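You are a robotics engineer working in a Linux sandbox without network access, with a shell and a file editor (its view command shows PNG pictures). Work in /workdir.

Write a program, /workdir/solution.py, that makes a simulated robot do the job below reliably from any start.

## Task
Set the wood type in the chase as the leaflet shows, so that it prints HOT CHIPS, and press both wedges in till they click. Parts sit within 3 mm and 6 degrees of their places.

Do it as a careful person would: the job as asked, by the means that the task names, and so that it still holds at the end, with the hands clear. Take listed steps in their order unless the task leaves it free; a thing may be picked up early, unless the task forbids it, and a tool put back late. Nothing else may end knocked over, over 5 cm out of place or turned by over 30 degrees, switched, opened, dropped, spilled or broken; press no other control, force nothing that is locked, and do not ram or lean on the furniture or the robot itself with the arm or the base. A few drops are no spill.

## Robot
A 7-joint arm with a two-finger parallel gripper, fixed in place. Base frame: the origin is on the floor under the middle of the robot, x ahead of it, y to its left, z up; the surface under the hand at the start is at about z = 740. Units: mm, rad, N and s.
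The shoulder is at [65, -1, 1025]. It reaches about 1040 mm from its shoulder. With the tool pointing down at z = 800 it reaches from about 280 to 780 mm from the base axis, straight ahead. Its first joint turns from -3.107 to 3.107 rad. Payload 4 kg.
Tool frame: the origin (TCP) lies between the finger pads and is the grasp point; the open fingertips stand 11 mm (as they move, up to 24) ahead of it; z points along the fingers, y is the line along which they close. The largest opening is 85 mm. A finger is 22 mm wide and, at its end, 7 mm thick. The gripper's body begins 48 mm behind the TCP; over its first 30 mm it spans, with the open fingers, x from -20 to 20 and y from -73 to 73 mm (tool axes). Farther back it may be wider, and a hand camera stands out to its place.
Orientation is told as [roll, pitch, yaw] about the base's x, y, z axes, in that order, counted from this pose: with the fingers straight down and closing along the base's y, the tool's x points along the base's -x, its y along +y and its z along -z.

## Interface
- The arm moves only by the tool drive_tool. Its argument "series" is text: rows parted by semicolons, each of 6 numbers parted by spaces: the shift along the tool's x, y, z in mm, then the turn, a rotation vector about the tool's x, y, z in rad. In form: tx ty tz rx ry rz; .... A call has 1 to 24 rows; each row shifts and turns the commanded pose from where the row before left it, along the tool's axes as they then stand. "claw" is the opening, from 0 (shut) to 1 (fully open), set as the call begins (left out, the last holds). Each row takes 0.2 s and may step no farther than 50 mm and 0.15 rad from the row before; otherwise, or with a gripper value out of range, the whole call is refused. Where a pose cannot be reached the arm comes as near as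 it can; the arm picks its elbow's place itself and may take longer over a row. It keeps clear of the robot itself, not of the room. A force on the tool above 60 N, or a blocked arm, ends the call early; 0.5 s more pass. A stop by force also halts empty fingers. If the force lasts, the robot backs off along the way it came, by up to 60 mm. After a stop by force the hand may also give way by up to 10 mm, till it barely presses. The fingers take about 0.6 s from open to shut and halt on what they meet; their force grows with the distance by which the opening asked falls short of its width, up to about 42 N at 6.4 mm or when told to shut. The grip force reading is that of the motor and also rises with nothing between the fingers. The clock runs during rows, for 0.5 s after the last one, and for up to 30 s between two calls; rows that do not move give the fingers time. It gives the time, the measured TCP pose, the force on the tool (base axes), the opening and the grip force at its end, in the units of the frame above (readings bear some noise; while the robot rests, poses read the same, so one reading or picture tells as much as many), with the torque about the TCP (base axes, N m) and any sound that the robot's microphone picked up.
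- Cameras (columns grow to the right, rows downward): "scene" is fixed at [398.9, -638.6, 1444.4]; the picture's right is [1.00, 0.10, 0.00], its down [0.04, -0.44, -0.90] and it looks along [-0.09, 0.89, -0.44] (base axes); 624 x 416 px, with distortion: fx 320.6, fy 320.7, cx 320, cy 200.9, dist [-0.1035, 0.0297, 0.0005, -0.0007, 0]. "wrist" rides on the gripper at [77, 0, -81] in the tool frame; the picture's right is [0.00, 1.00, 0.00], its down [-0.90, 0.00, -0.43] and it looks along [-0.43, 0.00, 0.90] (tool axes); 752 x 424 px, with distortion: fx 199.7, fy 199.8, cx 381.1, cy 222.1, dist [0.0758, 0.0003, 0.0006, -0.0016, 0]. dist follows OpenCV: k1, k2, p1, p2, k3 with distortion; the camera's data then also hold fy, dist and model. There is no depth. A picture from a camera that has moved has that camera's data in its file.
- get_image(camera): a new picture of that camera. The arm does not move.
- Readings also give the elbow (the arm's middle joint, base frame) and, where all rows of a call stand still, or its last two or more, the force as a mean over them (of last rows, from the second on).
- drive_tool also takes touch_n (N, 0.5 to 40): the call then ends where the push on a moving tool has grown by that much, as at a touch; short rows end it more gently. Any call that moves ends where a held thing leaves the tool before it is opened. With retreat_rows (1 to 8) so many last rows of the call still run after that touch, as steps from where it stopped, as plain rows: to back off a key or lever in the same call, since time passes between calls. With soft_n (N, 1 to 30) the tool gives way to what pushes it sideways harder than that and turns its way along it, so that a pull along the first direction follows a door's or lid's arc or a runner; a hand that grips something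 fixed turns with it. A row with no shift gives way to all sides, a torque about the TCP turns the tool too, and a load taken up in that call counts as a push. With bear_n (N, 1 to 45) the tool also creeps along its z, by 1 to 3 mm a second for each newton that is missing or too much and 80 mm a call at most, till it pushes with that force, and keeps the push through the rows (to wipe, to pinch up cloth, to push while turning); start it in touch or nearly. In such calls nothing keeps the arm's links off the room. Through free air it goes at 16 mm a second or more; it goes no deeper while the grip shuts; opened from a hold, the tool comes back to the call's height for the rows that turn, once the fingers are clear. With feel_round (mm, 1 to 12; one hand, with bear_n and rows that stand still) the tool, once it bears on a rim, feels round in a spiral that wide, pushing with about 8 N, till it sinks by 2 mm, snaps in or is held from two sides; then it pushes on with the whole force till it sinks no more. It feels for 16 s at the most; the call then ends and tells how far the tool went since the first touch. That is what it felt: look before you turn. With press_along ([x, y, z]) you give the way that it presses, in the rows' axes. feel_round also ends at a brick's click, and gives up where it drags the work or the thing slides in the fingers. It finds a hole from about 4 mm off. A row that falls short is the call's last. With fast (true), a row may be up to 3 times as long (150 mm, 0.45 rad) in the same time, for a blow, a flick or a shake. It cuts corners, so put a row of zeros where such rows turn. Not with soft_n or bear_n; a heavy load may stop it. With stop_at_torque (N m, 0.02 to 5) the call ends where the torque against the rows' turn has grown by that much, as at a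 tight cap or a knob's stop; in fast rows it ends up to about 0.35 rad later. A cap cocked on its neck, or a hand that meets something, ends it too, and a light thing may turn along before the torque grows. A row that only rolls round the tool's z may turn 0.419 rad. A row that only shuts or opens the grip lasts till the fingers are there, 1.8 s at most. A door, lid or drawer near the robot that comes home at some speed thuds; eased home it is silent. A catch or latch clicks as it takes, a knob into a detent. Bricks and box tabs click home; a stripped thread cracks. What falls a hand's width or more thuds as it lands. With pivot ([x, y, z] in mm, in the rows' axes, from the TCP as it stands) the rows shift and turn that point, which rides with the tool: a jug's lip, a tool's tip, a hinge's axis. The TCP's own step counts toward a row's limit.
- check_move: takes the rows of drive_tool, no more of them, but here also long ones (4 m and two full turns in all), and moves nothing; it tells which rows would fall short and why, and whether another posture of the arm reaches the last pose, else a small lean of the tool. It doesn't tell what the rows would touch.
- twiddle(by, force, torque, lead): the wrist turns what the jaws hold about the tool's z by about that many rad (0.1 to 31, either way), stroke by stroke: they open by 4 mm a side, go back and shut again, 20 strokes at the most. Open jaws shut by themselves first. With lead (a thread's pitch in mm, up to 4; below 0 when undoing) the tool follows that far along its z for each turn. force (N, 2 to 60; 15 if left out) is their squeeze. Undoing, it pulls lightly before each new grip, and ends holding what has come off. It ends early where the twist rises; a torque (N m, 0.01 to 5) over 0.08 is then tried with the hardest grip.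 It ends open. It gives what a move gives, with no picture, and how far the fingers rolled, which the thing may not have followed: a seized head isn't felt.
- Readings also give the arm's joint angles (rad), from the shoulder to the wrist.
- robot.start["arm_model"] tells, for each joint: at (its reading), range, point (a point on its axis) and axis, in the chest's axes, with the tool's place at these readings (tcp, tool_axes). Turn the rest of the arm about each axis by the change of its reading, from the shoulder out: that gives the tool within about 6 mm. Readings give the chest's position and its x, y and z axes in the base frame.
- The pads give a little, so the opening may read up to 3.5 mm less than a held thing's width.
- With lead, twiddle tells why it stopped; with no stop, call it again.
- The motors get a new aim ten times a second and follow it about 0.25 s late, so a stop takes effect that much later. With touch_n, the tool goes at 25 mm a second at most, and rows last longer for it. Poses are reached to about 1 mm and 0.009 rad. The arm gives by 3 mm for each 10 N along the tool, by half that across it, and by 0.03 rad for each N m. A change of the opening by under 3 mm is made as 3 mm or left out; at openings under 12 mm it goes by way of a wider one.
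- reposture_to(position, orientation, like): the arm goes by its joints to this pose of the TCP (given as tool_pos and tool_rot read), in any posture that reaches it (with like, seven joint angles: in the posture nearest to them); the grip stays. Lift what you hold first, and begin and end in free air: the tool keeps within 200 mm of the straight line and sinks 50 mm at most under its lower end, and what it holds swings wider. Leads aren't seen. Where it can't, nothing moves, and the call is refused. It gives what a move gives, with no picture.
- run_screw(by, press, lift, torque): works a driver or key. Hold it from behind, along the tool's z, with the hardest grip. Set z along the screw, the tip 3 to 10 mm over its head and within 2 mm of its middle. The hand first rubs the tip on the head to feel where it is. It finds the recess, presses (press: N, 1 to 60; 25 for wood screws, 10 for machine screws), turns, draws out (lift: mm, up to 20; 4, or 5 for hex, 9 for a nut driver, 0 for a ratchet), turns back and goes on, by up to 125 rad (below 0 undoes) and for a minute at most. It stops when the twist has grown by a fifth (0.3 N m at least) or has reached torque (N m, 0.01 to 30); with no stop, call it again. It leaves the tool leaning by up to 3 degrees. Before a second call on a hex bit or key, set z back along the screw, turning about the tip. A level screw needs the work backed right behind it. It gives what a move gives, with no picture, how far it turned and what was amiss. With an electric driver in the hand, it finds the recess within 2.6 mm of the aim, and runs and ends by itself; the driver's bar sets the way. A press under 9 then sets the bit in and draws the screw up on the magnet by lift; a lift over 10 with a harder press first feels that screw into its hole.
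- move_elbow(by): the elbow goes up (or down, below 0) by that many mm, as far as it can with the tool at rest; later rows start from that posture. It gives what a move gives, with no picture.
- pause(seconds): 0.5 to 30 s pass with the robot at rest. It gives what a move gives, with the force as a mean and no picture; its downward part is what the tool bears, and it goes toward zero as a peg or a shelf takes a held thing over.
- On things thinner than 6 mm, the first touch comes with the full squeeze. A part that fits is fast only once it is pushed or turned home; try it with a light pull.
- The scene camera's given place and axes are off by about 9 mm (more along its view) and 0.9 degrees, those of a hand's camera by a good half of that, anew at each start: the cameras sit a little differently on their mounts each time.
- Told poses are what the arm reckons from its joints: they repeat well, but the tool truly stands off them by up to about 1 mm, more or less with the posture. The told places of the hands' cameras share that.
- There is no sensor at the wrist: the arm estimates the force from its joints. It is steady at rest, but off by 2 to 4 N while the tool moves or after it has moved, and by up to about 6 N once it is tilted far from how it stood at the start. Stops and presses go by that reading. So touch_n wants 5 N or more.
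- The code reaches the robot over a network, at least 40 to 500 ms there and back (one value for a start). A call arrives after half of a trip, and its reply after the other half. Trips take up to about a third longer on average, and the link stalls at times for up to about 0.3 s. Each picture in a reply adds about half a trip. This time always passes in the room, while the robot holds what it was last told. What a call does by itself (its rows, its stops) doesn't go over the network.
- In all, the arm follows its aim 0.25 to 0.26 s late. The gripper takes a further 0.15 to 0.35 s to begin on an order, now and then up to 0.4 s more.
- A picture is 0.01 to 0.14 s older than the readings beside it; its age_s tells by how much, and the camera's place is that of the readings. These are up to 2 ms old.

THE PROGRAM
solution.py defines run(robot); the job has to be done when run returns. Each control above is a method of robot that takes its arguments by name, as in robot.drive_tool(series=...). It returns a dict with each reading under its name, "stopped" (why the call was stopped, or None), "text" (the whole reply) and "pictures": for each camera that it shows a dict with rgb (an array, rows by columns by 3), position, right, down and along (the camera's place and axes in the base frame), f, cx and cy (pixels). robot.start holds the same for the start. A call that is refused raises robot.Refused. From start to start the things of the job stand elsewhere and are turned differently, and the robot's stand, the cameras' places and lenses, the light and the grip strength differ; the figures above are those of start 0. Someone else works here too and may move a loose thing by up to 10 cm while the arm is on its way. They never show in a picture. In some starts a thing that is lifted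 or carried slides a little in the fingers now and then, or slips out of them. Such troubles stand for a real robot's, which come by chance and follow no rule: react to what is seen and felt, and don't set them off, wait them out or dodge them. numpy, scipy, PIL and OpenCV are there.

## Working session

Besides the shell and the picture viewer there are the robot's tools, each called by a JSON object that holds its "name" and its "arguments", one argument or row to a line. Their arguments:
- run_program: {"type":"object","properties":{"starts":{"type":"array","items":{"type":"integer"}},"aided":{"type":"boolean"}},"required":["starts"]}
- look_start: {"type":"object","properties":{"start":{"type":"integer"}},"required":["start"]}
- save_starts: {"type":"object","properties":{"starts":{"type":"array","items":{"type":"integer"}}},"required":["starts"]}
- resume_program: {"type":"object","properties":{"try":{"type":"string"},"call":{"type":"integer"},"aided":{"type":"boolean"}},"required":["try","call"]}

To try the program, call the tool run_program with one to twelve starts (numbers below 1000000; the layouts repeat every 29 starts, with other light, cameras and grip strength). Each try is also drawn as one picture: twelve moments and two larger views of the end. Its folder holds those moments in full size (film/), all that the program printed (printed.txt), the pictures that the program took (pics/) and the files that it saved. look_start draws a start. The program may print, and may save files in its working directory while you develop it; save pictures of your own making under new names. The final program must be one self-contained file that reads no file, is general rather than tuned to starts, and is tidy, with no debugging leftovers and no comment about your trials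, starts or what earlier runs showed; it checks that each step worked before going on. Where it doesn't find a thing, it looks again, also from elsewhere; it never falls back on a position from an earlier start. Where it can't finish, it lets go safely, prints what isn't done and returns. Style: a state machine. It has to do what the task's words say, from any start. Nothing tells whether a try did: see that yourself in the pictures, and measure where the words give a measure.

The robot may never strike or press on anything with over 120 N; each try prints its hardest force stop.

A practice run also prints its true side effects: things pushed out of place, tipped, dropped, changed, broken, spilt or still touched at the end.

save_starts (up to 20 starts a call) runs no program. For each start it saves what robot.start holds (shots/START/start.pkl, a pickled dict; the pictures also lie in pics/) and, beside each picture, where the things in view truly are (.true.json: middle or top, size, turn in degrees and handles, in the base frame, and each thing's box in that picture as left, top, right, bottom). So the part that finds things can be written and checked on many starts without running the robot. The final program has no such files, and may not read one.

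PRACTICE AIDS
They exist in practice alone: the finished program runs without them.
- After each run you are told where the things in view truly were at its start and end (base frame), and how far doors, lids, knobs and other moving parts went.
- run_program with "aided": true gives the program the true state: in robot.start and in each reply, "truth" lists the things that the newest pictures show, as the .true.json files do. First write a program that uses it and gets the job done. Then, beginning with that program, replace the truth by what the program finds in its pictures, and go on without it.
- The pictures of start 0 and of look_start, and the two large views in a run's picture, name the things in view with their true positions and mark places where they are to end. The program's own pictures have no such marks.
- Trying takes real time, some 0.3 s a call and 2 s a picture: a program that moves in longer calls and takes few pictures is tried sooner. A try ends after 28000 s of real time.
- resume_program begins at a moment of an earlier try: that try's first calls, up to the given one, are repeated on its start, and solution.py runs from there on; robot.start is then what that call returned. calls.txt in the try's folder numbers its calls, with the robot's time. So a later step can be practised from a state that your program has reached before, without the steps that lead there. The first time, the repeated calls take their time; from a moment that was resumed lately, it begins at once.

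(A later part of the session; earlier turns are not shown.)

```bash
cd /workdir; cat dev/build.sh; dev/build.sh; wc -l solution.py; awk 'length>120' solution.py | wc -l; cat solution.py
```

```text
#!/bin/sh
cd /workdir; cat dev/src/*.py $1 > solution.py; python3 -m py_compile solution.py && python3 -m pyflakes solution.py 2>/dev/null; true
1653 solution.py
0
"""Sets the wood type HOT CHIPS in the chase and locks both lines with their wedges."""
from collections import Counter
from enum import Enum, auto
from functools import cache, cached_property

import cv2
import numpy as np
from scipy.ndimage import map_coordinates
from scipy.optimize import least_squares
from scipy.spatial.transform import Rotation

PI = np.pi
UP = np.array([0.0, 0.0, 1.0])
TOOL_DOWN = np.diag([-1.0, 1.0, -1.0])
TABLE_GUESS = 740.0
FULL_OPENING, SHUT_TIP_REACH = 85.0, 24.0

# The chase. Its frame: origin on the table under the middle of the channels,
# x along them to the right, y towards the narrow channel.
FLOOR, RIM = 8.0, 20.0
INNER_HALF_LENGTH = 83.0
OUTER_HALF = (97.0, 59.7)
PLATE_HALF = (113.0, 63.0)
NARROW, WIDE = (14.6, 45.6), (-45.6, 1.4)


class Trouble(Exception):
    """A step did not work."""


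def wrap(angle):
    return (angle + PI) % (2 * PI) - PI


def heading(yaw):
    return np.array([np.cos(yaw), np.sin(yaw), 0.0])


def turn(axis, angle):
    return Rotation.from_euler(axis, angle).as_matrix()


class Frame:
    """A place and three axes (the columns of rot)."""

    def __init__(self, pos, rot=None):
        self.pos = np.array(pos, float)
        self.rot = np.eye(3) if rot is None else np.array(rot, float)

    @classmethod
    def flat(cls, pos, yaw):
        return cls(pos, turn("z", yaw))

    @property
    def yaw(self):
        return np.arctan2(self.rot[1, 0], self.rot[0, 0])

    def out(self, points):
        return np.asarray(points, float) @ self.rot.T + self.pos

    def into(self, points):
        return (np.asarray(points, float) - self.pos) @ self.rot

    def __mul__(self, other):
        return Frame(self.out(other.pos), self.rot @ other.rot)

    def inverse(self):
        return Frame(-self.pos @ self.rot, self.rot.T)

    def shifted(self, by):
        return Frame(self.pos + by, self.rot)

    def nudged(self, by):
        """Moved by a shift (mm) and a turn (hundredths of a rad) along its own axes."""
        return self * Frame(by[:3], Rotation.from_rotvec(np.asarray(by[3:6]) / 100).as_matrix())

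    def angle_to(self, other):
        return Rotation.from_matrix(self.rot.T @ other.rot).magnitude()


def tool_frame(pos, yaw, pitch=0.0, roll=0.0):
    """A tool pose. The camera stands behind the heading yaw; a positive pitch raises it."""
    return Frame(pos, Rotation.from_euler("xyz", [roll, pitch, yaw]).as_matrix() @ TOOL_DOWN)


def tool_angles(frame):
    return Rotation.from_matrix(frame.rot @ TOOL_DOWN).as_euler("xyz")


def tip_reach(opening):
    """How far the fingertips stand ahead of the TCP."""
    sine = 0.656 - (FULL_OPENING - opening) / 114
    return 11 + 57 * (np.sqrt(1 - sine ** 2) - 0.755)


class Arm:
    """Drives the tool to poses given in the base frame."""

    UPPER_ARM, FOREARM, HAND = 420.0, 315.0, 310.0

    def __init__(self, robot):
        self.robot = robot
        self.reply = robot.start
        self.aim = self.pose
        self.arrivals = 1
        self.clicks = 0
        self.shoulder = np.array(robot.start["arm_model"]["point"][1]) + robot.start["chest position"]

    @property
    def pose(self):
        roll, pitch, yaw = self.reply["tool_rot"]
        return tool_frame(self.reply["tool_pos"], yaw, pitch, roll)

    @property
    def opening(self):
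        return self.reply["grip_width"]

    @property
    def force(self):
        return np.array(self.reply["force"])

    def is_off_aim(self):
        return np.linalg.norm(self.pose.pos - self.aim.pos) > 2 or self.pose.angle_to(self.aim) > 0.02

    def bearing(self, pos):
        return np.arctan2(pos[1] - self.shoulder[1], pos[0] - self.shoulder[0])

    def wrist_angle(self, frame):
        """About where the last joint stands at a pose."""
        return wrap(PI + tool_angles(frame)[2] - self.bearing(frame.out(-UP * self.HAND)))

    def reaches(self, frame, spare=0.0):
        """Whether the arm, elbow up, takes a pose within the ranges of its joints, with an angle to spare."""
        wrist = frame.out(-UP * self.HAND)
        span = np.linalg.norm(wrist - self.shoulder)
        if not 290 + 100 * spare < span < 712 - 100 * spare:
            return False
        slope = np.arcsin((wrist - self.shoulder)[2] / span) - np.arccos(
            (span ** 2 + self.FOREARM ** 2 - self.UPPER_ARM ** 2) / (2 * span * self.FOREARM))
        x, y, z = (heading(self.bearing(wrist)) * np.cos(slope) + UP * np.sin(slope)) @ frame.rot
        return (0.2 + spare < np.arccos(z) < 1.85 - spare
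                and max(abs(np.arctan2(y, x)), abs(self.wrist_angle(frame))) < 2.83 - spare)

    def path(self, start, goal, step, swing=0.14):
        """Poses from start to goal, turning the way round that the last joint allows."""
        first, last = tool_angles(start), tool_angles(goal)
        change = wrap(last - first)
        if abs(change[2]) > 0.1 or np.linalg.norm(goal.pos - start.pos) > 50:
            now = self.reply["joint angles"][6] if start is self.aim else self.wrist_angle(start)
            wanted = self.wrist_angle(goal) - now + wrap(self.bearing(goal.pos) - self.bearing(start.pos))
            change[2] += 2 * PI * np.round((wanted - change[2]) / (2 * PI))
        count = int(np.ceil(max(np.linalg.norm(goal.pos - start.pos) / step, np.abs(change).sum() / swing, 1)))
        poses = []
        for share in np.arange(1, count + 1) / count:
            roll, pitch, yaw = first + change * share
            poses.append(tool_frame(start.pos + (goal.pos - start.pos) * share, yaw, pitch, roll))
        return poses

    def drive(self, poses, **options):
        """Runs through the poses, one a row. Tells whether it got to the end."""
        for first in range(0, len(poses), 24):
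            chain = [self.aim] + poses[first:first + 24]
            steps = [before.inverse() * after for before, after in zip(chain, chain[1:])]
            rows = [" ".join(f"{value:.5f}" for value in (*step.pos, *Rotation.from_matrix(step.rot).as_rotvec()))
                    for step in steps]
            self.reply = self.robot.drive_tool(series="; ".join(rows), **options)
            self.aim = chain[-1]
            self.clicks += any(sound in str(self.reply.get("heard")) for sound in ("snap", "click"))
            if self.reply["stopped"]:
                self.aim, self.arrivals = self.pose, 0
                return False
        return True

    def move(self, *goals, step=40.0, **options):
        """Goes through the goals in straight lines. Tells whether nothing stopped it."""
        poses = []
        for goal in goals:
            poses += self.path(poses[-1] if poses else self.aim, goal, step)
        return self.drive(poses, **options)

    def travel(self, *goals, step=40.0, **options):
        """A move through free air, which has to arrive."""
        if not self.move(*goals, step=step, **options):
            raise Trouble(f"the arm was stopped on its way ({self.reply['stopped']})")
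        for _ in range(2):
            far = self.is_off_aim()
            if far and self.arrivals and self.drive([self.aim] * 2):
                far = self.is_off_aim()
            # Rows count from the commanded pose, which a stop resets: the readings tell it anew.
            self.arrivals = 1 if far else min(self.arrivals + 1, 6)
            miss = self.aim.inverse() * self.pose
            miss = np.r_[miss.pos, 100 * Rotation.from_matrix(miss.rot).as_rotvec()]
            self.aim = self.aim.nudged(miss / self.arrivals)
            if not far:
                return
            if np.linalg.norm(self.pose.pos - goals[-1].pos) > 25 or not self.move(goals[-1], step=step):
                break
        raise Trouble("the arm does not reach its pose")

    def straighten_to(self, goal):
        """Goes by the joints to a pose, in the posture with the elbow up. Tells whether the arm took it."""
        posture = [self.bearing(goal.pos), 0.4, 0.0, 1.3, 0.0, 1.4, self.wrist_angle(goal)]
        try:
            self.reply = self.robot.reposture_to(position=goal.pos.tolist(), orientation=tool_angles(goal).tolist(),
                                                 like=[float(angle) for angle in posture])
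        except self.robot.Refused:
            return False
        self.aim, self.arrivals = self.pose, 0
        return np.abs(np.subtract(self.reply["joint angles"], posture)).max() < 1.2

    def rest(self, seconds):
        self.reply = self.robot.pause(seconds=seconds)

    def set_opening(self, width):
        self.drive([self.aim], claw=float(np.clip(width / FULL_OPENING, 0, 1)))


class View:
    """One picture of the wrist camera, with the pose that it was taken from."""

    def __init__(self, picture, tool, opening, mount_error, white):
        self.rgb = np.asarray(picture["rgb"], np.float32) / 255
        self.grey = cv2.GaussianBlur(self.rgb.mean(2), (0, 0), 0.5)
        axes = np.array([picture["right"], picture["down"], picture["along"]], float).T
        self.told = Frame(picture["position"], Rotation.from_matrix(axes).as_matrix())
        self.camera = self.told.nudged(mount_error)
        self.focal = np.array([picture["f"], picture.get("fy", picture["f"])])
        self.centre = np.array([picture["cx"], picture["cy"]])
        self.dist = np.array(picture.get("dist", np.zeros(5)), float)
        self.tool, self.opening = tool, opening
        self.clear = self.unhidden()
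        colour_maps(self, white)

    def project(self, points, camera=None):
        local = (camera or self.camera).into(points)
        depth = np.maximum(local[..., 2], 1e-3)
        x, y = np.clip(local[..., 0] / depth, -3, 3), np.clip(local[..., 1] / depth, -3, 3)
        k1, k2, p1, p2, k3 = self.dist
        r2 = x * x + y * y
        gain = 1 + r2 * (k1 + r2 * (k2 + r2 * k3))
        bent = [x * gain + 2 * p1 * x * y + p2 * (r2 + 2 * x * x), y * gain + p1 * (r2 + 2 * y * y) + 2 * p2 * x * y]
        return np.stack(bent, -1) * self.focal + self.centre

    def unhidden(self):
        """1 where the hand does not hide the room."""
        mask = np.ones(self.grey.shape, np.uint8)
        tip, inner = tip_reach(self.opening), self.opening / 2
        for side in (-1, 1):
            for half_x, (near, far), (low, high) in ((12, (inner - 1, inner + 9), (tip - 38, tip + 1)),
                                                     (13, (inner, inner + 16), (tip - 38, tip - 10)),
                                                     (20, (min(inner, 10), 75), (-60, tip - 40))):
                corners = [[x, side * y, z] for x in (-half_x, half_x) for y in (near, far) for z in (low, high)]
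                outline = cv2.convexHull(self.project(self.tool.out(corners)).round().astype(np.int32))
                cv2.fillConvexPoly(mask, outline, 0)
        return mask

    @cached_property
    def rays(self):
        """The direction in which each pixel looks, as a column in the camera's axes."""
        pixels = np.indices(self.grey.shape)[::-1].reshape(2, -1).T
        flat = cv2.undistortPoints(((pixels - self.centre) / self.focal)[:, None], np.eye(3), self.dist)[:, 0]
        return np.vstack([flat.T, np.ones(len(flat))])

    def hide(self, frame, corners):
        """Leaves out the pixels that look at a box, given by its corners in a frame."""
        eye, rays = frame.into(self.camera.pos), frame.rot.T @ self.camera.rot @ self.rays
        one, other = ((limit - eye)[:, None] / rays for limit in (corners.min(0), corners.max(0)))
        hits = np.maximum(one, other).min(0) > np.minimum(one, other).max(0).clip(0)
        self.clear[hits.reshape(self.clear.shape)] = 0

    def shows(self, points):
        """The share of the points that are in plain view."""
        return self.sample(self.clear, points[None]).mean()

    def sample(self, image, points):
        """The image at points of the room (rows by columns by 3); 0 outside the picture."""
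        pixels = self.project(points).astype(np.float32)
        return cv2.remap(image, pixels[..., 0], pixels[..., 1], cv2.INTER_LINEAR)

    def find_edges(self, image, points, tangents, normals, reach):
        """Looks up to reach pixels across each model edge for the steepest rise along its normal.

        Gives the pixels found, the directions across, and the size of each rise (0: none)."""
        pixels = self.project(points)
        along = self.project(points + 0.5 * tangents) - pixels
        along /= np.linalg.norm(along, axis=1, keepdims=True) + 1e-9
        across = np.c_[-along[:, 1], along[:, 0]]
        across *= np.sign(((self.project(points + 0.5 * normals) - pixels) * across).sum(1))[:, None]
        steps = np.arange(-reach - 1, reach + 1.01, 0.25)
        grid = (pixels[:, None, None] + steps[:, None, None] * across[:, None, None]
                + np.arange(-1.5, 2)[:, None] * along[:, None, None])
        where = [grid[..., 1], grid[..., 0]]
        profile = map_coordinates(image, where, order=1).mean(2)
        seen = map_coordinates(self.clear, where, order=0).all((1, 2))
        rise = profile[:, 8:] - profile[:, :-8]
        best, peak = rise.argmax(1), rise.max(1)
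        weight = np.clip(rise - 0.6 * peak[:, None], 0, None) * (abs(np.arange(rise.shape[1]) - best[:, None]) < 8)
        offset = weight @ steps[4:-4] / (weight.sum(1) + 1e-9)
        return pixels + across * offset[:, None], across, peak * seen * (best > 0) * (best < rise.shape[1] - 1)


def plane_grid(frame, half_x, half_y, pitch):
    """Points on a frame's x-y plane: columns go along x, rows along y."""
    x, y = np.meshgrid(np.arange(-half_x, half_x + pitch / 2, pitch), np.arange(-half_y, half_y + pitch / 2, pitch))
    return frame.out(np.stack([x, y, np.zeros_like(x)], -1))


def spot_chase(view, table):
    """The best match of the dark frame in a picture: its score and pose."""
    pitch, half = 3.0, 126.0
    below = Frame([*view.camera.pos[:2], table + RIM])
    grid = plane_grid(below, 540, 540, pitch)
    seen = (view.sample(view.clear.astype(np.float32), grid) > 0.99).astype(np.float32)
    image = np.log(view.sample(view.grey, grid) + 0.05) * seen
    best = (-1.0, None)
    for yaw in np.radians(np.arange(0, 360, 4)):
        x, y, _ = np.moveaxis(Frame.flat([0, 0, 0], yaw).into(plane_grid(Frame([0, 0, 0]), half, half, pitch)), -1, 0)
        channel = (abs(x) < INNER_HALF_LENGTH - 3) & np.any([(y > a + 1) & (y < b - 1) for a, b in (NARROW, WIDE)], 0)
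        dark = ((abs(x) < OUTER_HALF[0]) & (abs(y) < OUTER_HALF[1]) & ~channel).astype(np.float32)
        window = ((abs(x) < OUTER_HALF[0] + 10) & (abs(y) < OUTER_HALF[1] + 10)).astype(np.float32)
        count, total, squares, dark_count, dark_total = (
            cv2.matchTemplate(a, b, cv2.TM_CCORR)
            for a, b in ((seen, window), (image, window), (image ** 2, window), (seen, dark), (image, dark)))
        enough = count > 0.7 * window.sum()
< truncated lines 330-1343 >
...ind)[1].pos[1], -2, 2)
        self.reviewed = False
        self.release(self.grasp.width + 5)

    # The states

    def straighten(self):
        """Lifts the hand over everything on the table and takes the arm out of any twisted posture."""
        arm = self.arm
        rise = TABLE_GUESS + self.LOOKOUT_HEIGHT - arm.aim.pos[2]
        arm.drive([arm.aim.shifted(UP * height) for height in np.linspace(0, rise, int(abs(rise) / 25) + 2)], claw=1.0)
        for swing in (0, 0.3, -0.3, 0.6, -0.6):
            if arm.straighten_to(self.lookout(arm.bearing(arm.pose.pos) + swing)):
                break
        return State.FIND_CHASE

    def find_chase(self):
        first = self.arm.bearing(self.arm.pose.pos)
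        for swing in (0, -0.4, -0.8, 0, 0.4, 0.8):
            self.arm.travel(self.lookout(first + swing))
            score, self.chase = spot_chase(self.look(), TABLE_GUESS)
            if score > 0.55:
                return State.CALIBRATE
        raise Trouble("the chase is not in sight")

    def calibrate(self):
        """Views the chase from all sides, which fixes its place, the camera's place on the hand and its tint."""
        views, self.mount_error = [], np.zeros(6)
        self.arm.travel(self.at_chase(0, -30, 300, 0.5), claw=1.0)
        for stand in ((0, -20, 200, 0.5), (0, 0, 100, 0.9), (0, 0, 100, 0), (-60, -10, 95, 0), (50, 0, 110, 0, 0.4),
                      (0, 0, 100, -PI / 2), (-90, -30, 150, -PI / 2), (90, -30, 150, -PI / 2),
                      (0, 0, 100, -PI), (60, -10, 95, -PI), (30, 0, 130, -PI, -0.35)):
            self.arm.travel(self.at_chase(*stand))
            views.append(self.look())
            if len(views) == 1:
                self.chase = spot_chase(views[0], TABLE_GUESS)[1]
            if len(views) in (1, 3, 6, 11):
                self.match_chase(views)
        self.feel_height()
        self.match_chase(views)
        self.white = table_tint(views, self.chase)
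        return State.SURVEY

    def survey(self):
        """Looks over the whole work area for the leaflet and the loose parts."""
        stands = [(x, -80, 190, -PI / 2, 0) for x in (-270, -90, 90, 270)]
        stands += [(x, 20, 190, -PI / 2, 0.5) for x in (270, 90, -90, -270)]
        middles = self.chase.out([[x, 110 if pitch else -90, 0] for x, _, _, _, pitch in stands])
        views = []
        for stand in stands:
            (self.go_to if self.leaflet else self.arm.travel)(self.at_chase(*stand), claw=1.0)
            views.append(self.look())
        for pair in (views[5:7], views[4:6], views[6:8]):
            if not self.leaflet:
                leaflet, score = spot_leaflet(pair, self.chase)
                self.leaflet = leaflet if score > 0.6 else None
        if not self.leaflet:
            raise Trouble("the leaflet is not in sight")
        self.remember([])
        self.remember([part for view, middle in zip(views, middles) for part in self.observe(view, middle, 180)])
        self.suspects = [self.chase.pos]
        for view, middle in zip(views, middles):
            for part in self.loose.values():
                view.hide(part.pose, part.kind.box)
            self.suspects += [place for place, _, _ in blobs(view, self.table, middle, 180)
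                              if all(np.linalg.norm(place - other) > 60 for other in self.suspects)]
        return State.CHOOSE

    def choose(self):
        """Takes up the leaflet's next step, but first clears away a part that has landed on something.

        The chase is looked over before a wedge, after a mishap and at the end."""
        for part in self.loose.values():
            if not part.lies_flat(self.table):
                self.kind = part.kind
                return State.LOCATE
        kind = next((kind for kind in KINDS if not self.is_finished(kind)), None)
        if not self.reviewed and (self.upset or kind is None or kind.is_wedge and kind not in self.placed):
            return State.REVIEW
        if kind is None:
            return State.LEAVE
        self.kind = kind
        if kind not in self.placed:
            return State.LOCATE
        return State.PRESS if kind in self.done else State.CHECK

    def locate(self):
        """Plans a grasp and looks from just above it, till the plan fits what the look shows."""
        fresh = []
        for _ in range(6):
            if self.kind not in self.loose:
                if not self.suspects:
                    return State.SURVEY
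                self.sought = (self.kind, self.suspects.pop())
                return State.SEARCH
            self.plan = self.planner().grasp_for(self.kind)
            if not self.plan:
                part = self.loose[self.kind]
                if part is self.found:
                    raise Trouble(f"the {self.kind.name} can't be reached")
                break
            part, above = self.plan.part, self.plan.above
            if part is not self.found and not part.is_usual(self.table):
                break
            if (part in fresh and part.score > 0.66
                    and np.linalg.norm(above.pos - self.arm.aim.pos) < 12 and above.angle_to(self.arm.aim) < 0.2):
                return State.PICK
            self.go_to(above, claw=min(self.plan.opening + 12, FULL_OPENING) / FULL_OPENING)
            # What search after search has found is taken, though the look from above may not confirm it.
            trusted = part is self.found and part.score > 0.7 and self.visits[State.SEARCH, self.kind] > 3
            if trusted or not part.is_usual(self.table):
                return State.PICK
            view = self.look()
            fresh = self.observe(view, part.middle, 105)
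            if not any(overlap(seen, part) for seen in fresh):
                # Its place is empty, so what has newly turned up nearby is hardly another part.
                fresh = [seen for seen in fresh
                         if seen.kind is part.kind or any(overlap(seen, old) for old in self.loose.values())]
            self.remember(fresh + [old for old in self.sightings if np.linalg.norm(old.middle - part.middle) > 90
                                   or old is not part and view.shows(old.pose.out(old.kind.core)) < 0.8])
            if part.kind not in self.loose:
                break
        self.sought = (part.kind, part.middle)
        return State.SEARCH

    def search(self):
        """Looks from three sides for a part that may have been moved, or have tumbled or landed on something."""
        kind, place = self.sought
        self.remember([part for part in self.sightings
                       if part.kind is not kind or np.linalg.norm(part.middle - place) > 150])
        views = self.look_round(place)
        if len(views) < 2:
            return State.CHOOSE
        part = find_anywhere(views, kind, [*self.placed.values(), *self.loose.values()], place, self.table)
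        if part.score > 0.25 and np.linalg.norm((part.middle - place)[:2]) > 45:
            self.sought = (kind, part.middle)
            return State.SEARCH
        if part.score < 0.45:
            return State.CHOOSE
        off = self.off_place(part)
        if off is not None and off < 2.5:
            self.placed[kind] = part
            self.done.add(kind)
        else:
            self.found = part.laid_on(self.table) if part.lies_flat(self.table) else part
            self.found.weight = 2.0
            self.remember(self.sightings + [self.found])
        return State.CHOOSE

    def pick(self):
        arm, grasp = self.arm, self.plan
        self.found = None
        arm.travel(grasp.tool.shifted(UP * 30), claw=grasp.opening / FULL_OPENING, step=6)
        if not arm.move(grasp.tool, step=5, touch_n=10):
            self.failed.append(grasp.tool)
            raise Trouble(f"the fingers met something on their way to the {grasp.part.kind.name}")
        arm.set_opening(0)
        across = arm.pose.rot[:, 1]
        grasp.held = arm.pose.inverse() * grasp.gripped.shifted(across * (across @ (arm.pose.pos - grasp.part.middle)))
        self.grasp = grasp
        try:
            self.check_hold()
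        except Trouble:
            self.release(grasp.opening)
            raise
        self.forget(grasp.part)
        self.placed.pop(grasp.part.kind, None)
        self.clicked.discard(grasp.part.kind)
        return {"insert": State.INSERT, "adjust": State.ADJUST}.get(grasp.purpose, State.SET_DOWN)

    def set_down(self):
        """Sets the held part on a free place, tipped by a quarter turn if it was taken for that."""
        arm, grasp = self.arm, self.grasp
        tool = self.planner().free_place(grasp)
        self.go_to(tool.shifted(UP * 40))
        if arm.move(tool.shifted(UP * 6), step=5, touch_n=8):
            arm.move(tool.shifted(-UP * 4), step=1.2, touch_n=6)
        if self.has_lost_hold():
            raise Trouble(f"the {grasp.part.kind.name} has slipped out")
        if arm.pose.pos[2] > tool.pos[2] + 12 and not grasp.was_blocked:
            grasp.was_blocked = True
            self.failed.append(tool)
            raise Trouble("the place on the table isn't free")
        part = Part(grasp.part.kind, tool * grasp.held, 1.0)
        self.release(grasp.opening)
        self.remember(self.sightings + [part])
        if grasp.part.is_usual(self.table) and not self.upset:
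            return State.LOCATE
        self.sought = (part.kind, part.middle)
        return State.SEARCH

    def insert(self):
        """Enters a block with its near edge first, rights it at the wall and slides it to its place.

        A wedge finds its way by its taper."""
        arm, kind, at = self.arm, self.kind, self.in_channel
        x = place_of(kind)[1].pos[0]
        self.face_up_the_chase()
        if kind.is_wedge:
            clicks = arm.clicks
            for aside, push in ((0.3, 14), (1.0, 22)):
                self.go_to(at(x + aside, 0.5, RIM + 18))
                self.look_at_held()
                arm.move(at(x + aside, 0.5, FLOOR), step=3, touch_n=push)
                if self.held_height() < 6:
                    break
            if arm.clicks > clicks:
                self.clicked.add(kind)
        else:
            tilt, entry = 6.0 / kind.depth, x + 5
            self.go_to(at(entry, 2.7, RIM + 16, tilt))
            self.look_at_held()
            if not arm.move(at(entry, 2.7, RIM - 3.2, tilt), step=4, touch_n=10):
                raise Trouble(f"the {kind.name} met something on its way into the channel")
            righting = ((0, tilt), (0, 0.7 * tilt), (-0.2, 0.3 * tilt), (-0.3, 0))
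            arm.drive([at(entry, y, RIM - 3.2, angle) for y, angle in righting])
            self.check_hold()
            arm.move(at(entry, 0.5, FLOOR + 1.8), step=2.5, touch_n=15)
        self.check_hold()
        if self.held_height() > 6:
            # The next tries go to either side of this one.
            self.drift += (-1, -1, 2)[self.visits[State.INSERT, kind] % 3]
            raise Trouble(f"the {kind.name} does not go down into the channel")
        if not kind.is_wedge:
            arm.move(at(x, 0.5, FLOOR + 1.2), step=2, touch_n=10)
        self.leave_in_chase()
        return State.CHECK

    def check(self):
        """Looks closely whether the current part sits in its place."""
        kind = self.kind
        stand = self.over_place(kind, 90)
        if np.linalg.norm(stand.pos - self.arm.aim.pos) > 15:
            self.go_to(stand, claw=(kind.depth + 5) / FULL_OPENING)
        off = self.look_in_chase(self.look(), kind)
        if off is None:
            self.sought, self.upset = (kind, self.placed.pop(kind).middle), True
            return State.SEARCH
        locked = line_of(kind)[1][-1] in self.clicked
        if off > (2.5 if kind.is_wedge or self.visits[State.ADJUST, kind] > 1 else 1.4) and not locked:
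            self.plan = Grasp(self.placed[kind], "adjust", stand.rot[:, 1], 0.0, Grasp.CHASE_DEPTH, slack=6)
            return State.PICK
        self.done.add(kind)
        return State.CHOOSE

    def adjust(self):
        """Slides the held part along its channel to its place."""
        x = place_of(self.kind)[1].pos[0]
        self.face_up_the_chase()
        now = self.chase.into((self.arm.aim * self.grasp.held).pos)[0]
        self.arm.move(self.in_channel(now, 0.5, FLOOR + 3), self.in_channel(x, 0.5, FLOOR + 3),
                      self.in_channel(x, 0.5, FLOOR + 1), step=1.5, touch_n=12)
        self.leave_in_chase()
        return State.CHECK

    def press(self):
        """Presses the wedge with the shut fingertips, each time harder, till it clicks."""
        arm, kind = self.arm, self.kind
        top = FLOOR + kind.height + SHUT_TIP_REACH
        self.go_to(self.over_place(kind, top + 28), claw=0.0)
        clicks = arm.clicks
        arm.move(self.over_place(kind, top + 5), step=5, touch_n=10)
        for beyond in (14, 22, 30):
            if arm.clicks == clicks:
                arm.move(self.over_place(kind, top - beyond), step=2, touch_n=35)
        if arm.clicks > clicks:
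            self.clicked.add(kind)
        self.reviewed = False
        arm.travel(self.over_place(kind, top + 30), step=10)
        if kind not in self.clicked:
            self.done.discard(kind)
            raise Trouble(f"the {kind.name} has not clicked")
        return State.CHOOSE

    def review(self):
        """Looks over all the set parts. Those that seem out of place are checked again."""
        if self.placed:
            self.go_to(self.at_chase(0, -45, 125, -PI / 2), claw=1.0)
            view = self.look()
            for kind in list(self.placed):
                off = self.look_in_chase(view, kind)
                if off is None or off > 2:
                    self.done.discard(kind)
        self.reviewed, self.upset = True, False
        return State.CHOOSE

    def recover(self):
        """Lifts the hand clear. A part that is still held is set down, and one that has slipped out is searched for."""
        arm, grasp = self.arm, self.grasp
        if not self.leaflet:
            return State.STRAIGHTEN
        self.reviewed, self.upset = False, True
        if grasp and self.has_lost_hold():
            self.grasp, self.sought, self.suspects = None, (grasp.part.kind, arm.pose.out(UP * 20)), []
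        arm.travel(self.raised(arm.aim), step=15)
        if self.grasp:
            grasp.purpose = "shift"
            return State.SET_DOWN
        return State.SEARCH if grasp else State.CHOOSE

    def give_up(self):
        """Lowers what is held till it rests on something, and lets go."""
        arm = self.arm
        if self.grasp:
            arm.move(arm.aim.shifted(UP * (self.table - arm.aim.pos[2])), step=3, touch_n=8)
            self.release(self.grasp.opening)
        return State.LEAVE

    def leave(self):
        if self.leaflet:
            self.go_to(self.at_chase(0, -60, 200, -PI / 2), claw=1.0)
        return State.DONE


def run(robot):
    Typesetter(robot).run()
```

```bash
cd /workdir; ls; ls tries 2>/dev/null | tail -15
```

```text
__pycache__
dev
pics
runs
shots
solution.py
start0
```

```bash
cd /workdir; sed -n 328,700p solution.py
```

```text
        score = enough * (dark_count * total / count - dark_total) / np.sqrt(spread)
        row, column = np.unravel_index(score.argmax(), score.shape)
        if score[row, column] > best[0]:
            middle = grid[row + window.shape[0] // 2, column + window.shape[1] // 2]
            best = (score[row, column], Frame.flat([*middle[:2], table], yaw))
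    return best


def chase_edges(eye):
    """Points, tangents and normals of the chase's dark-to-bright edges seen from eye (chase frame)."""
    inner, (outer_x, outer_y) = INNER_HALF_LENGTH, OUTER_HALF
    sides = [((-outer_x, s * outer_y), (outer_x, s * outer_y), (0, s)) for s in (-1, 1)]
    sides += [((s * outer_x, -outer_y), (s * outer_x, outer_y), (s, 0)) for s in (-1, 1)]
    for low, high in (NARROW, WIDE):
        sides += [((-inner, low), (inner, low), (0, 1)), ((-inner, high), (inner, high), (0, -1)),
                  ((-inner, low), (-inner, high), (1, 0)), ((inner, low), (inner, high), (-1, 0))]
    rows = []
    for start, end, normal in np.array(sides, float):
        height = FLOOR if (eye[:2] - start) @ normal > 0 else RIM
        for share in np.linspace(0.12, 0.88, 20 if normal[1] else 8):
            rows.append([[*(start + (end - start) * share), height], [normal[1], -normal[0], 0], [*normal, 0]])
    return np.moveaxis(np.array(rows), 1, 0)


def fit_chase(views, chase, mount_error):
    """Fits the chase's pose, at its given height, and the error of the camera's mount to the edges in the views.

    Gives both, and for each view the share of the edge points that agree."""
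    def unpack(values):
        return Frame.flat(chase.pos + [*values[:2], 0], chase.yaw + values[2] / 100), values[3:]

    def misses(values):
        frame, error = unpack(values)
        return [((view.project(frame.out(points), view.told.nudged(error)) - pixels) * across).sum(1)
                for view, points, pixels, across, _ in found]

    def residuals(values):
        return np.concatenate(misses(values) + [values[3:6] / 60, values[6:] / 6])

    values = np.r_[np.zeros(3), mount_error]
    for reach in (8, 5, 3, 2):
        frame, error = unpack(values)
        found = []
        for view in views:
            view.camera = view.told.nudged(error)
            view.clear = view.unhidden()
            points, tangents, normals = chase_edges(frame.into(view.camera.pos))
            pixels, across, rise = view.find_edges(view.grey, frame.out(points), tangents @ frame.rot.T,
                                                   normals @ frame.rot.T, reach)
            good = rise > 0.05
            found.append((view, points[good], pixels[good], across[good], len(points)))
        values = least_squares(residuals, values, loss="cauchy", f_scale=reach / 5).x
    frame, error = unpack(values)
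    for view in views:
        view.camera = view.told.nudged(error)
    return frame, error, [(abs(miss) < 1).sum() / entry[4] for miss, entry in zip(misses(values), found)]


# The leaflet leans back on its stand. Its frame: origin in the middle of its foot, x along it, y behind it.
SHEET = Frame([0, 0, 0], turn("x", np.radians(60)))
SHEET_HALF_WIDTH, SHEET_LENGTH = 210.0, 304.0
SHEET_CORNERS = np.array([[-SHEET_HALF_WIDTH, 10, -1], [SHEET_HALF_WIDTH, SHEET_LENGTH, 0]])
SHEET_DARK = (((49, 19), (151, 19), (151, 82), (49, 82)), ((-154, 40), (-58, 22), (-48, 75), (-143, 90)))
SHEET_BLANK = (((-202, 12), (-172, 12), (-160, 96), (-202, 96)), ((-40, 12), (32, 12), (32, 92), (-30, 92)),
               ((169, 12), (205, 12), (205, 96), (169, 96)), ((105, 104), (205, 104), (205, 180), (105, 180)),
               ((-150, 8), (170, 8), (170, 11), (-150, 11)), ((-110, 95), (0, 88), (0, 96), (-110, 99)))


def spot_leaflet(views, chase):
    """The pose of the leaflet behind the chase, from its two dark drawings on white, and the match's score."""
    shares = np.stack(np.meshgrid(np.linspace(0, 1, 6), np.linspace(0, 1, 4)), -1).reshape(-1, 2, 1)
    u, v = shares[:, 0], shares[:, 1]
    spots = np.vstack([(a * (1 - u) + b * u) * (1 - v) + (d * (1 - u) + c * u) * v
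                       for a, b, c, d in np.array(SHEET_DARK + SHEET_BLANK, float)])
    spots = SHEET.out(np.c_[spots, np.zeros(len(spots))])
    blank = (np.arange(len(spots)) >= len(SHEET_DARK) * len(shares)).astype(np.float32)
    images = [np.dstack([cv2.GaussianBlur(view.rgb[..., 2], (0, 0), 1.5), view.clear.astype(np.float32)])
              for view in views]
    best, score = np.array([0.0, 190.0, 0.0]), -1.0
    for span, step in (((200, 110, 0.42), (10, 10, 0.06)), ((12, 12, 0.08), (2, 2, 0.01))):
        xs, ys, yaws = (middle + np.arange(-half, half + pitch / 2, pitch)
                        for middle, half, pitch in zip(best, span, step))
        shifts = np.array([[x, y, 0] for x in xs for y in ys])
        score = -1.0
        for yaw in yaws:
            points = chase.out(shifts[:, None] + spots @ turn("z", yaw).T)
            total = np.zeros(len(shifts))
            for view, image in zip(views, images):
                value, seen = np.moveaxis(view.sample(image, points), -1, 0)
                seen = seen > 0.99
                count = np.maximum(seen.sum(1, keepdims=True), 1)
                a, b = ((row - (row * seen).sum(1, keepdims=True) / count) * seen for row in (value, blank))
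                total += (a * b).sum(1) / np.sqrt(((a * a).sum(1) + 0.2) * ((b * b).sum(1) + 2)) * count[:, 0]
            total /= len(views) * len(spots)
            if total.max() > score:
                score, best = total.max(), np.array([*shifts[total.argmax(), :2], yaw])
    return chase * Frame.flat([*best[:2], 0], best[2]), score


def bar(left, right, low, high):
    return np.array([[left, low], [right, low], [right, high], [left, high]], float)


def arc(x, y, half_x, half_y, start, end):
    angles = np.radians(np.linspace(start, end, 14))
    return np.c_[x + half_x * np.cos(angles), y + half_y * np.sin(angles)]


def stroke(width, *pieces):
    """The outline of a pen stroke along the pieces."""
    line = np.vstack(pieces)
    lengths = np.r_[0, np.linalg.norm(np.diff(line, axis=0), axis=1).cumsum()]
    along = np.gradient(line, lengths, axis=0, edge_order=2)
    aside = along[:, ::-1] * [-1, 1] * width / 2 / np.linalg.norm(along, axis=1, keepdims=True)
    return np.vstack([line + aside, (line - aside)[::-1]])


def triangle(x, sign):
    return np.array([[x - 10.5, -4.0], [x + 10.5, -4.0], [x + 10.5, -2.6], [x + 1, 14.2], [x - 1, 14.2],
                     [x - 10.5, -2.6]]) * [1, sign]


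class Kind:
    """The shape of a part. Its frame lies in the middle of its foot, x along the line, y across, z up."""

    def __init__(self, name, width, depth, ink, glyph=(), symmetric=False):
        self.name, self.width, self.depth, self.ink = name, width, depth, ink
        self.glyph, self.symmetric = glyph, symmetric
        self.is_wedge = ink == "orange"
        self.stuff = ORANGE if self.is_wedge else WOOD
        self.usual_rests = ("side", "upright") if self.is_wedge else ("upright",)
        self.height = WEDGE_HEIGHT if self.is_wedge else TYPE_HEIGHT
        levels = [(0, 0, 0), (BODY_HEIGHT, 0, 0)]
        if self.is_wedge:
            levels = [(0, *TAPER_INSET), (TAPER_HEIGHT, 0, 0), (WEDGE_HEIGHT, 0, 0)]
        rings = [np.c_[bar(dx - width / 2, width / 2 - dx, dy - depth / 2, depth / 2 - dy), np.full(4, z)]
                 for z, dx, dy in levels]
        self.corners = np.vstack(rings)
        sides = [[low[i], low[(i + 1) % 4], high[(i + 1) % 4], high[i]]
                 for low, high in zip(rings, rings[1:]) for i in range(4)]
        self.faces = np.array([rings[-1], rings[0][::-1]] + sides)
        self.normals = np.cross(self.faces[:, 1] - self.faces[:, 0], self.faces[:, 2] - self.faces[:, 0])
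        self.box = np.array([[x, y, z] for x, y in bar(-width / 2, width / 2, -depth / 2, depth / 2)
                             for z in (0, self.height)])
        self.middle = UP * self.height / 2
        self.core = self.middle + np.vstack([share * (self.box - self.middle) for share in (0, 0.35, 0.7)])


WOOD, ORANGE = np.array([[1, 0, 0], [0, 0, 1]], np.float32)
TYPE_HEIGHT, BODY_HEIGHT = 22.8, 20.6
WEDGE_HEIGHT, TAPER_HEIGHT, TAPER_INSET = 34.0, 8.0, (3.6, 1.5)
PICTURE = Kind("picture block", 70, 30, "red", [triangle(-21, 1), triangle(0, -1), triangle(21, 1)])
SMALL_T = Kind("small T", 24, 30, "red", [bar(-10, 10, 7.6, 12.5), bar(-2.7, 2.7, -12.5, 8)])
SMALL_O = Kind("small O", 26, 30, "red", symmetric=True,
               glyph=[stroke(5.2, arc(0, 1.5, 8.4, 8.4, 0, 180), arc(0, -1.5, 8.4, 8.4, 180, 360), [[8.4, 3]])])
SMALL_H = Kind("small H", 28, 30, "red", symmetric=True,
               glyph=[bar(-12, -6.6, -12.5, 12.5), bar(6.6, 12, -12.5, 12.5), bar(-7, 7, -2.3, 2.3)])
LARGE_S = Kind("large S", 29, 46, "black", symmetric=True,
               glyph=[stroke(6.9, arc(0, 8.4, 8.3, 8.4, 160, -84), arc(0, -8.4, 8.3, 8.4, 96, 340))])
LARGE_P = Kind("large P", 31, 46, "black", [bar(5.5, 13.5, -20.5, 20.5),
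                                            stroke(7.2, [[7, 16.9]], arc(0, 7.1, 9.8, 9.8, 90, 270), [[7, -2.7]])])
LARGE_I = Kind("large I", 18, 46, "black", symmetric=True, glyph=[bar(-4.8, 4.8, -20.5, 20.5)])
LARGE_H = Kind("large H", 36, 46, "black", symmetric=True,
               glyph=[bar(-16, -8, -20.5, 20.5), bar(8, 16, -20.5, 20.5), bar(-9, 9, -3.4, 3.4)])
LARGE_C = Kind("large C", 33, 46, "black",
               glyph=[stroke(7.5, arc(0, 6, 10.8, 10.8, 172, 0), arc(0, -6, 10.8, 10.8, 0, -172))])
SHORT_WEDGE = Kind("short wedge", 16, 30, "orange", symmetric=True)
LONG_WEDGE = Kind("long wedge", 16, 46, "orange", symmetric=True)

# The leaflet's steps: each line from left to right as it lies in the chase, mirrored, its wedge last.
LINES = ((NARROW, (PICTURE, SMALL_T, SMALL_O, SMALL_H, SHORT_WEDGE)),
         (WIDE, (LARGE_S, LARGE_P, LARGE_I, LARGE_H, LARGE_C, LONG_WEDGE)))
KINDS = [kind for _, line in LINES for kind in line]

# How a part can rest, as the turn that takes it there from upright.
RESTS = {"upright": np.eye(3), "side": turn("y", PI / 2), "other side": turn("y", -PI / 2),
         "end": turn("x", PI / 2), "other end": turn("x", -PI / 2), "head": turn("y", PI)}


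def resting(kind, rest, spot, yaw):
    """The pose of a part that rests with its middle over a spot."""
    rot = turn("z", yaw) @ RESTS[rest]
    return Frame(spot - rot @ kind.middle * [1, 1, 0] - UP * (kind.box @ rot[2]).min(), rot)


class Part:
    """A part as it was seen."""

    def __init__(self, kind, pose, score):
        self.kind, self.pose, self.score, self.weight = kind, pose, score, score
        self.middle, self.corners = pose.out(kind.middle), pose.out(kind.box)
        self.rest = max(RESTS, key=lambda rest: RESTS[rest][2] @ pose.rot[2])

    def contains(self, points, margin=0.0):
        half = self.kind.box.max(0) - self.kind.middle
        return (np.abs(self.pose.into(points) - self.kind.middle) < half + margin).all(-1)

    def lies_flat(self, height):
        """Whether it rests on a face at this height."""
        return np.abs(self.pose.rot[2]).max() > 0.99 and abs(self.corners[:, 2].min() - height) < 4

    def is_usual(self, table):
        return self.lies_flat(table) and self.rest.replace("other ", "") in self.kind.usual_rests

    def levelled(self):
        """The least turn that brings it flat on a face."""
        up = self.pose.rot @ RESTS[self.rest][2]
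        axis = np.cross(up, UP)
        return Rotation.from_rotvec(axis / np.sinc(np.arccos(min(up[2], 1)) / PI)).as_matrix()

    def laid_on(self, height):
        """The same part, flat on a face at this height."""
        level = Part(self.kind, Frame(self.pose.pos, self.levelled() @ self.pose.rot), self.score)
        shift = (self.middle - level.middle) * [1, 1, 0] + UP * (height - level.corners[:, 2].min())
        return Part(self.kind, level.pose.shifted(shift), self.score)

def ramp(value, zero, one):
    return np.clip((value - zero) / (one - zero), 0, 1)


def table_tint(views, chase):
    """The colour that the camera gives the grey table round the chase, relative to its green."""
    grid = plane_grid(chase * Frame([0, -50, 0]), 300, 150, 5)
    rgb = np.vstack([view.sample(view.rgb, grid)[view.sample(view.clear, grid) > 0] for view in views])
    rgb = rgb[(rgb.min(1) > 0.2) & (rgb.max(1) < 0.98)]
    tints, usual = np.log(rgb / rgb[:, 1:2]), np.zeros(3)
    for limit in (0.3, 0.15, 0.07, 0.04):
        near = np.abs(tints - usual).max(1) < limit
        usual = np.median(tints[near], 0) if near.sum() > 50 else usual
    return np.exp(usual)


def colour_maps(view, white):
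    """Adds to a view its colours relative to the grey table, and their stuff: wood, red ink, orange or glare.

    Glare is a warm colour with its red clipped, in which wood and orange look alike."""
    smooth = cv2.GaussianBlur(view.rgb, (0, 0), 0.6)
    red, green, blue = np.moveaxis(smooth / white.astype(np.float32), -1, 0)
    view.colour = np.dstack([red - green, green - blue, 0.35 * green])
    warmth = np.maximum(red - blue, 0.005)
    vivid = (ramp(warmth / (np.maximum(red, green) + 0.08), 0.12, 0.28)
             * ramp(warmth / cv2.dilate(warmth, disc(3)), 0.25, 0.55))
    hue = (green - blue) / np.maximum(warmth, 0.02)
    clipped = ramp(smooth[..., 0], 0.94, 0.99)
    view.stuff = np.dstack([ramp(hue, 0.40, 0.48) * ramp(hue, 0.90, 0.76) * (1 - clipped),
                            ramp(hue, 0.26, 0.16) * ramp(hue, -0.35, -0.2),
                            ramp(hue, 0.16, 0.26) * ramp(hue, 0.48, 0.40),
                            ramp(hue, 0.40, 0.48) * clipped]) * vivid[..., None]


class Patch:
    """A square piece of a view around a point, free of distortion, to compare drawn parts with."""

    FINE = 3
    GLYPH, GLYPH_SIDE = 11, 12

    def __init__(self, view, centre, half, pitch):
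        self.eye = view.camera.pos
        ahead = centre - self.eye
        self.distance = np.linalg.norm(ahead)
        ahead /= self.distance
        right = np.cross(view.camera.rot[:, 1], ahead)
        right /= np.linalg.norm(right)
        self.frame = Frame(centre, np.c_[right, np.cross(ahead, right), ahead])
        self.pitch, self.radius = pitch, int(np.ceil(half / pitch))
        self.grid = plane_grid(self.frame, self.radius * pitch, self.radius * pitch, pitch)
        self.seen = view.sample(view.clear.astype(np.float32), self.grid) > 0.99
        self.colour = view.sample(view.colour, self.grid)
        self.stuff = view.sample(view.stuff, self.grid) * self.seen[..., None]
        self.blur = 0.9 * self.distance / view.focal[0] / pitch

    def paint(self, kind, pose, fine):
        """Which face of the part each pixel shows (0: none), at fine times the resolution."""
        size = (2 * self.radius + 1) * fine
        labels = np.zeros((size, size), np.uint8)
        relative = self.frame.inverse() * pose

        def fill(points, label):
            local = relative.out(points)
            pixels = local[:, :2] * self.distance / (self.distance + local[:, 2:]) / self.pitch * fine + (size - 1) / 2
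            cv2.fillPoly(labels, [(pixels * 16).round().astype(np.int32)], label, shift=4)

        def fill_glyph():
            for z in np.linspace(BODY_HEIGHT, TYPE_HEIGHT, fine + 1):
                for outline in kind.glyph:
                    fill(np.c_[outline, np.full(len(outline), z)], self.GLYPH if z == TYPE_HEIGHT else self.GLYPH_SIDE)

        facing = ((pose.into(self.eye) - kind.faces[:, 0]) * kind.normals).sum(1) > 0
        if not facing[0]:
            fill_glyph()
        for index in np.flatnonzero(facing):
            fill(kind.faces[index], int(index) + 1)
        if facing[0]:
            fill_glyph()
        return labels

    def expected(self, kind, labels):
        """The stuff that the labels stand for."""
        table = np.zeros((13, 3), np.float32)
        table[1:11] = kind.stuff
        table[11:, 1] = kind.ink == "red"
        return table[labels]

    def observed(self, expected):
        """The stuff that is seen. Glare counts as orange where that is expected, else as wood."""
        return self.stuff[..., :3] + self.stuff[..., 3:] * np.where(expected[..., 2:] > 0, ORANGE, WOOD)

    def window(self, labels, margin, top_only):
        """The part's pixels, or those of its top, grown by a margin (mm, shrunk if negative)."""
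        inside = np.isin(labels, (1, self.GLYPH, self.GLYPH_SIDE)) if top_only else labels > 0
        return (cv2.dilate if margin > 0 else cv2.erode)(inside.astype(np.uint8), disc(abs(margin) / self.pitch)) > 0

    def agreement(self, kind, pose, margin=2.5, top_only=False):
        """1 where the part's stuff is seen in its outline, and nothing of the sort in the margin."""
        labels = self.paint(kind, pose, self.FINE)[1::3, 1::3]
        window = self.window(labels, margin, top_only)
        if (window & self.seen).sum() < 0.5 * max(window.sum(), 1):
            return 0.0
        window &= self.seen
        drawn = cv2.GaussianBlur(self.expected(kind, labels), (0, 0), 0.5 * self.blur)[window]
        own = [2] if kind.is_wedge else [0, 1]
        return 1 - ((drawn - self.observed(kind.stuff)[window])[:, own] ** 2).sum() / max((drawn ** 2).sum(), 1)

    def face_colours(self, labels, reach):
        """For each face its colour about each pixel, as the picture shows it within reach (mm), in light or shade."""
        size = self.seen.shape
        fields = np.zeros((13, *size, 3), np.float32)
        fields[:] = self.colour[self.seen & (labels[1::3, 1::3] > 0)].mean(0)
        for label in np.unique(labels):
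            cover = cv2.resize((labels == label).astype(np.float32), size, interpolation=cv2.INTER_AREA)
            weight = (cv2.GaussianBlur(cover, (0, 0), self.blur) ** 4 * self.seen)[..., None]
            both = np.dstack([self.colour * weight, weight])
            usual = both[..., :3].sum((0, 1)) / (weight.sum() + 1e-9)
            box = (2 * int(reach / self.pitch) + 1,) * 2
            both = cv2.blur(cv2.blur(both, box), box)
            fields[label] = (both[..., :3] + 0.003 * usual) / (both[..., 3:] + 0.003)
        return fields.reshape(-1, 3)

    def compare(self, kind, pose, probes, smear, reach, margin, top_only):
        """What the picture has more than the drawn part, and how the drawing changes across each pair of probes."""
        size = self.seen.shape
        labels = self.paint(kind, pose, self.FINE)
        window = self.window(labels[1::3, 1::3], margin + smear, top_only) & self.seen
        if (window & (labels[1::3, 1::3] > 0)).sum() < 30:
            return np.ones(1), np.zeros((len(probes), 1))
        colours = self.face_colours(labels, reach)
        pixel = np.arange(self.seen.size).reshape(size).repeat(self.FINE, 0).repeat(self.FINE, 1)

        def draw(pose):
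            fine = colours.take(self.paint(kind, pose, self.FINE).astype(np.int32) * self.seen.size + pixel, 0)
            image = cv2.resize(fine, size, interpolation=cv2.INTER_AREA)
            return cv2.GaussianBlur(image, (0, 0), np.hypot(self.blur, smear / self.pitch))[window]

        colour = cv2.GaussianBlur(self.colour, (0, 0), smear / self.pitch) if smear else self.colour
        miss = colour[window] - draw(pose)
        weight = 1 / np.sqrt(1 + (miss ** 2).sum(1, keepdims=True) / 0.1 ** 2)
        return (miss * weight).ravel(), np.array([((draw(a) - draw(b)) * weight).ravel() for a, b in probes])


ANY_WAY = np.eye(6)
ON_LEVEL = ANY_WAY[[0, 1, 5]]


def moved(kind, pose, by):
    """A pose after a shift (mm) and a turn about the part's middle (twentieths of a rad), in base axes."""
    rot = Rotation.from_rotvec(np.asarray(by[3:]) / 20).as_matrix()
    middle = pose.out(kind.middle)
    return Frame(middle + by[:3] + rot @ (pose.pos - middle), rot @ pose.rot)


def refine(patches, kind, pose, freedoms, margin=2.5, top_only=False):
    """Fits a part's pose to the patches along the freedoms. Gives the pose and the misfit that remains."""
    for smear, reach in ((1.5, 25), (1.5, 12), (0.8, 8), (0.8, 5), (0, 4), (0, 4)):
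```

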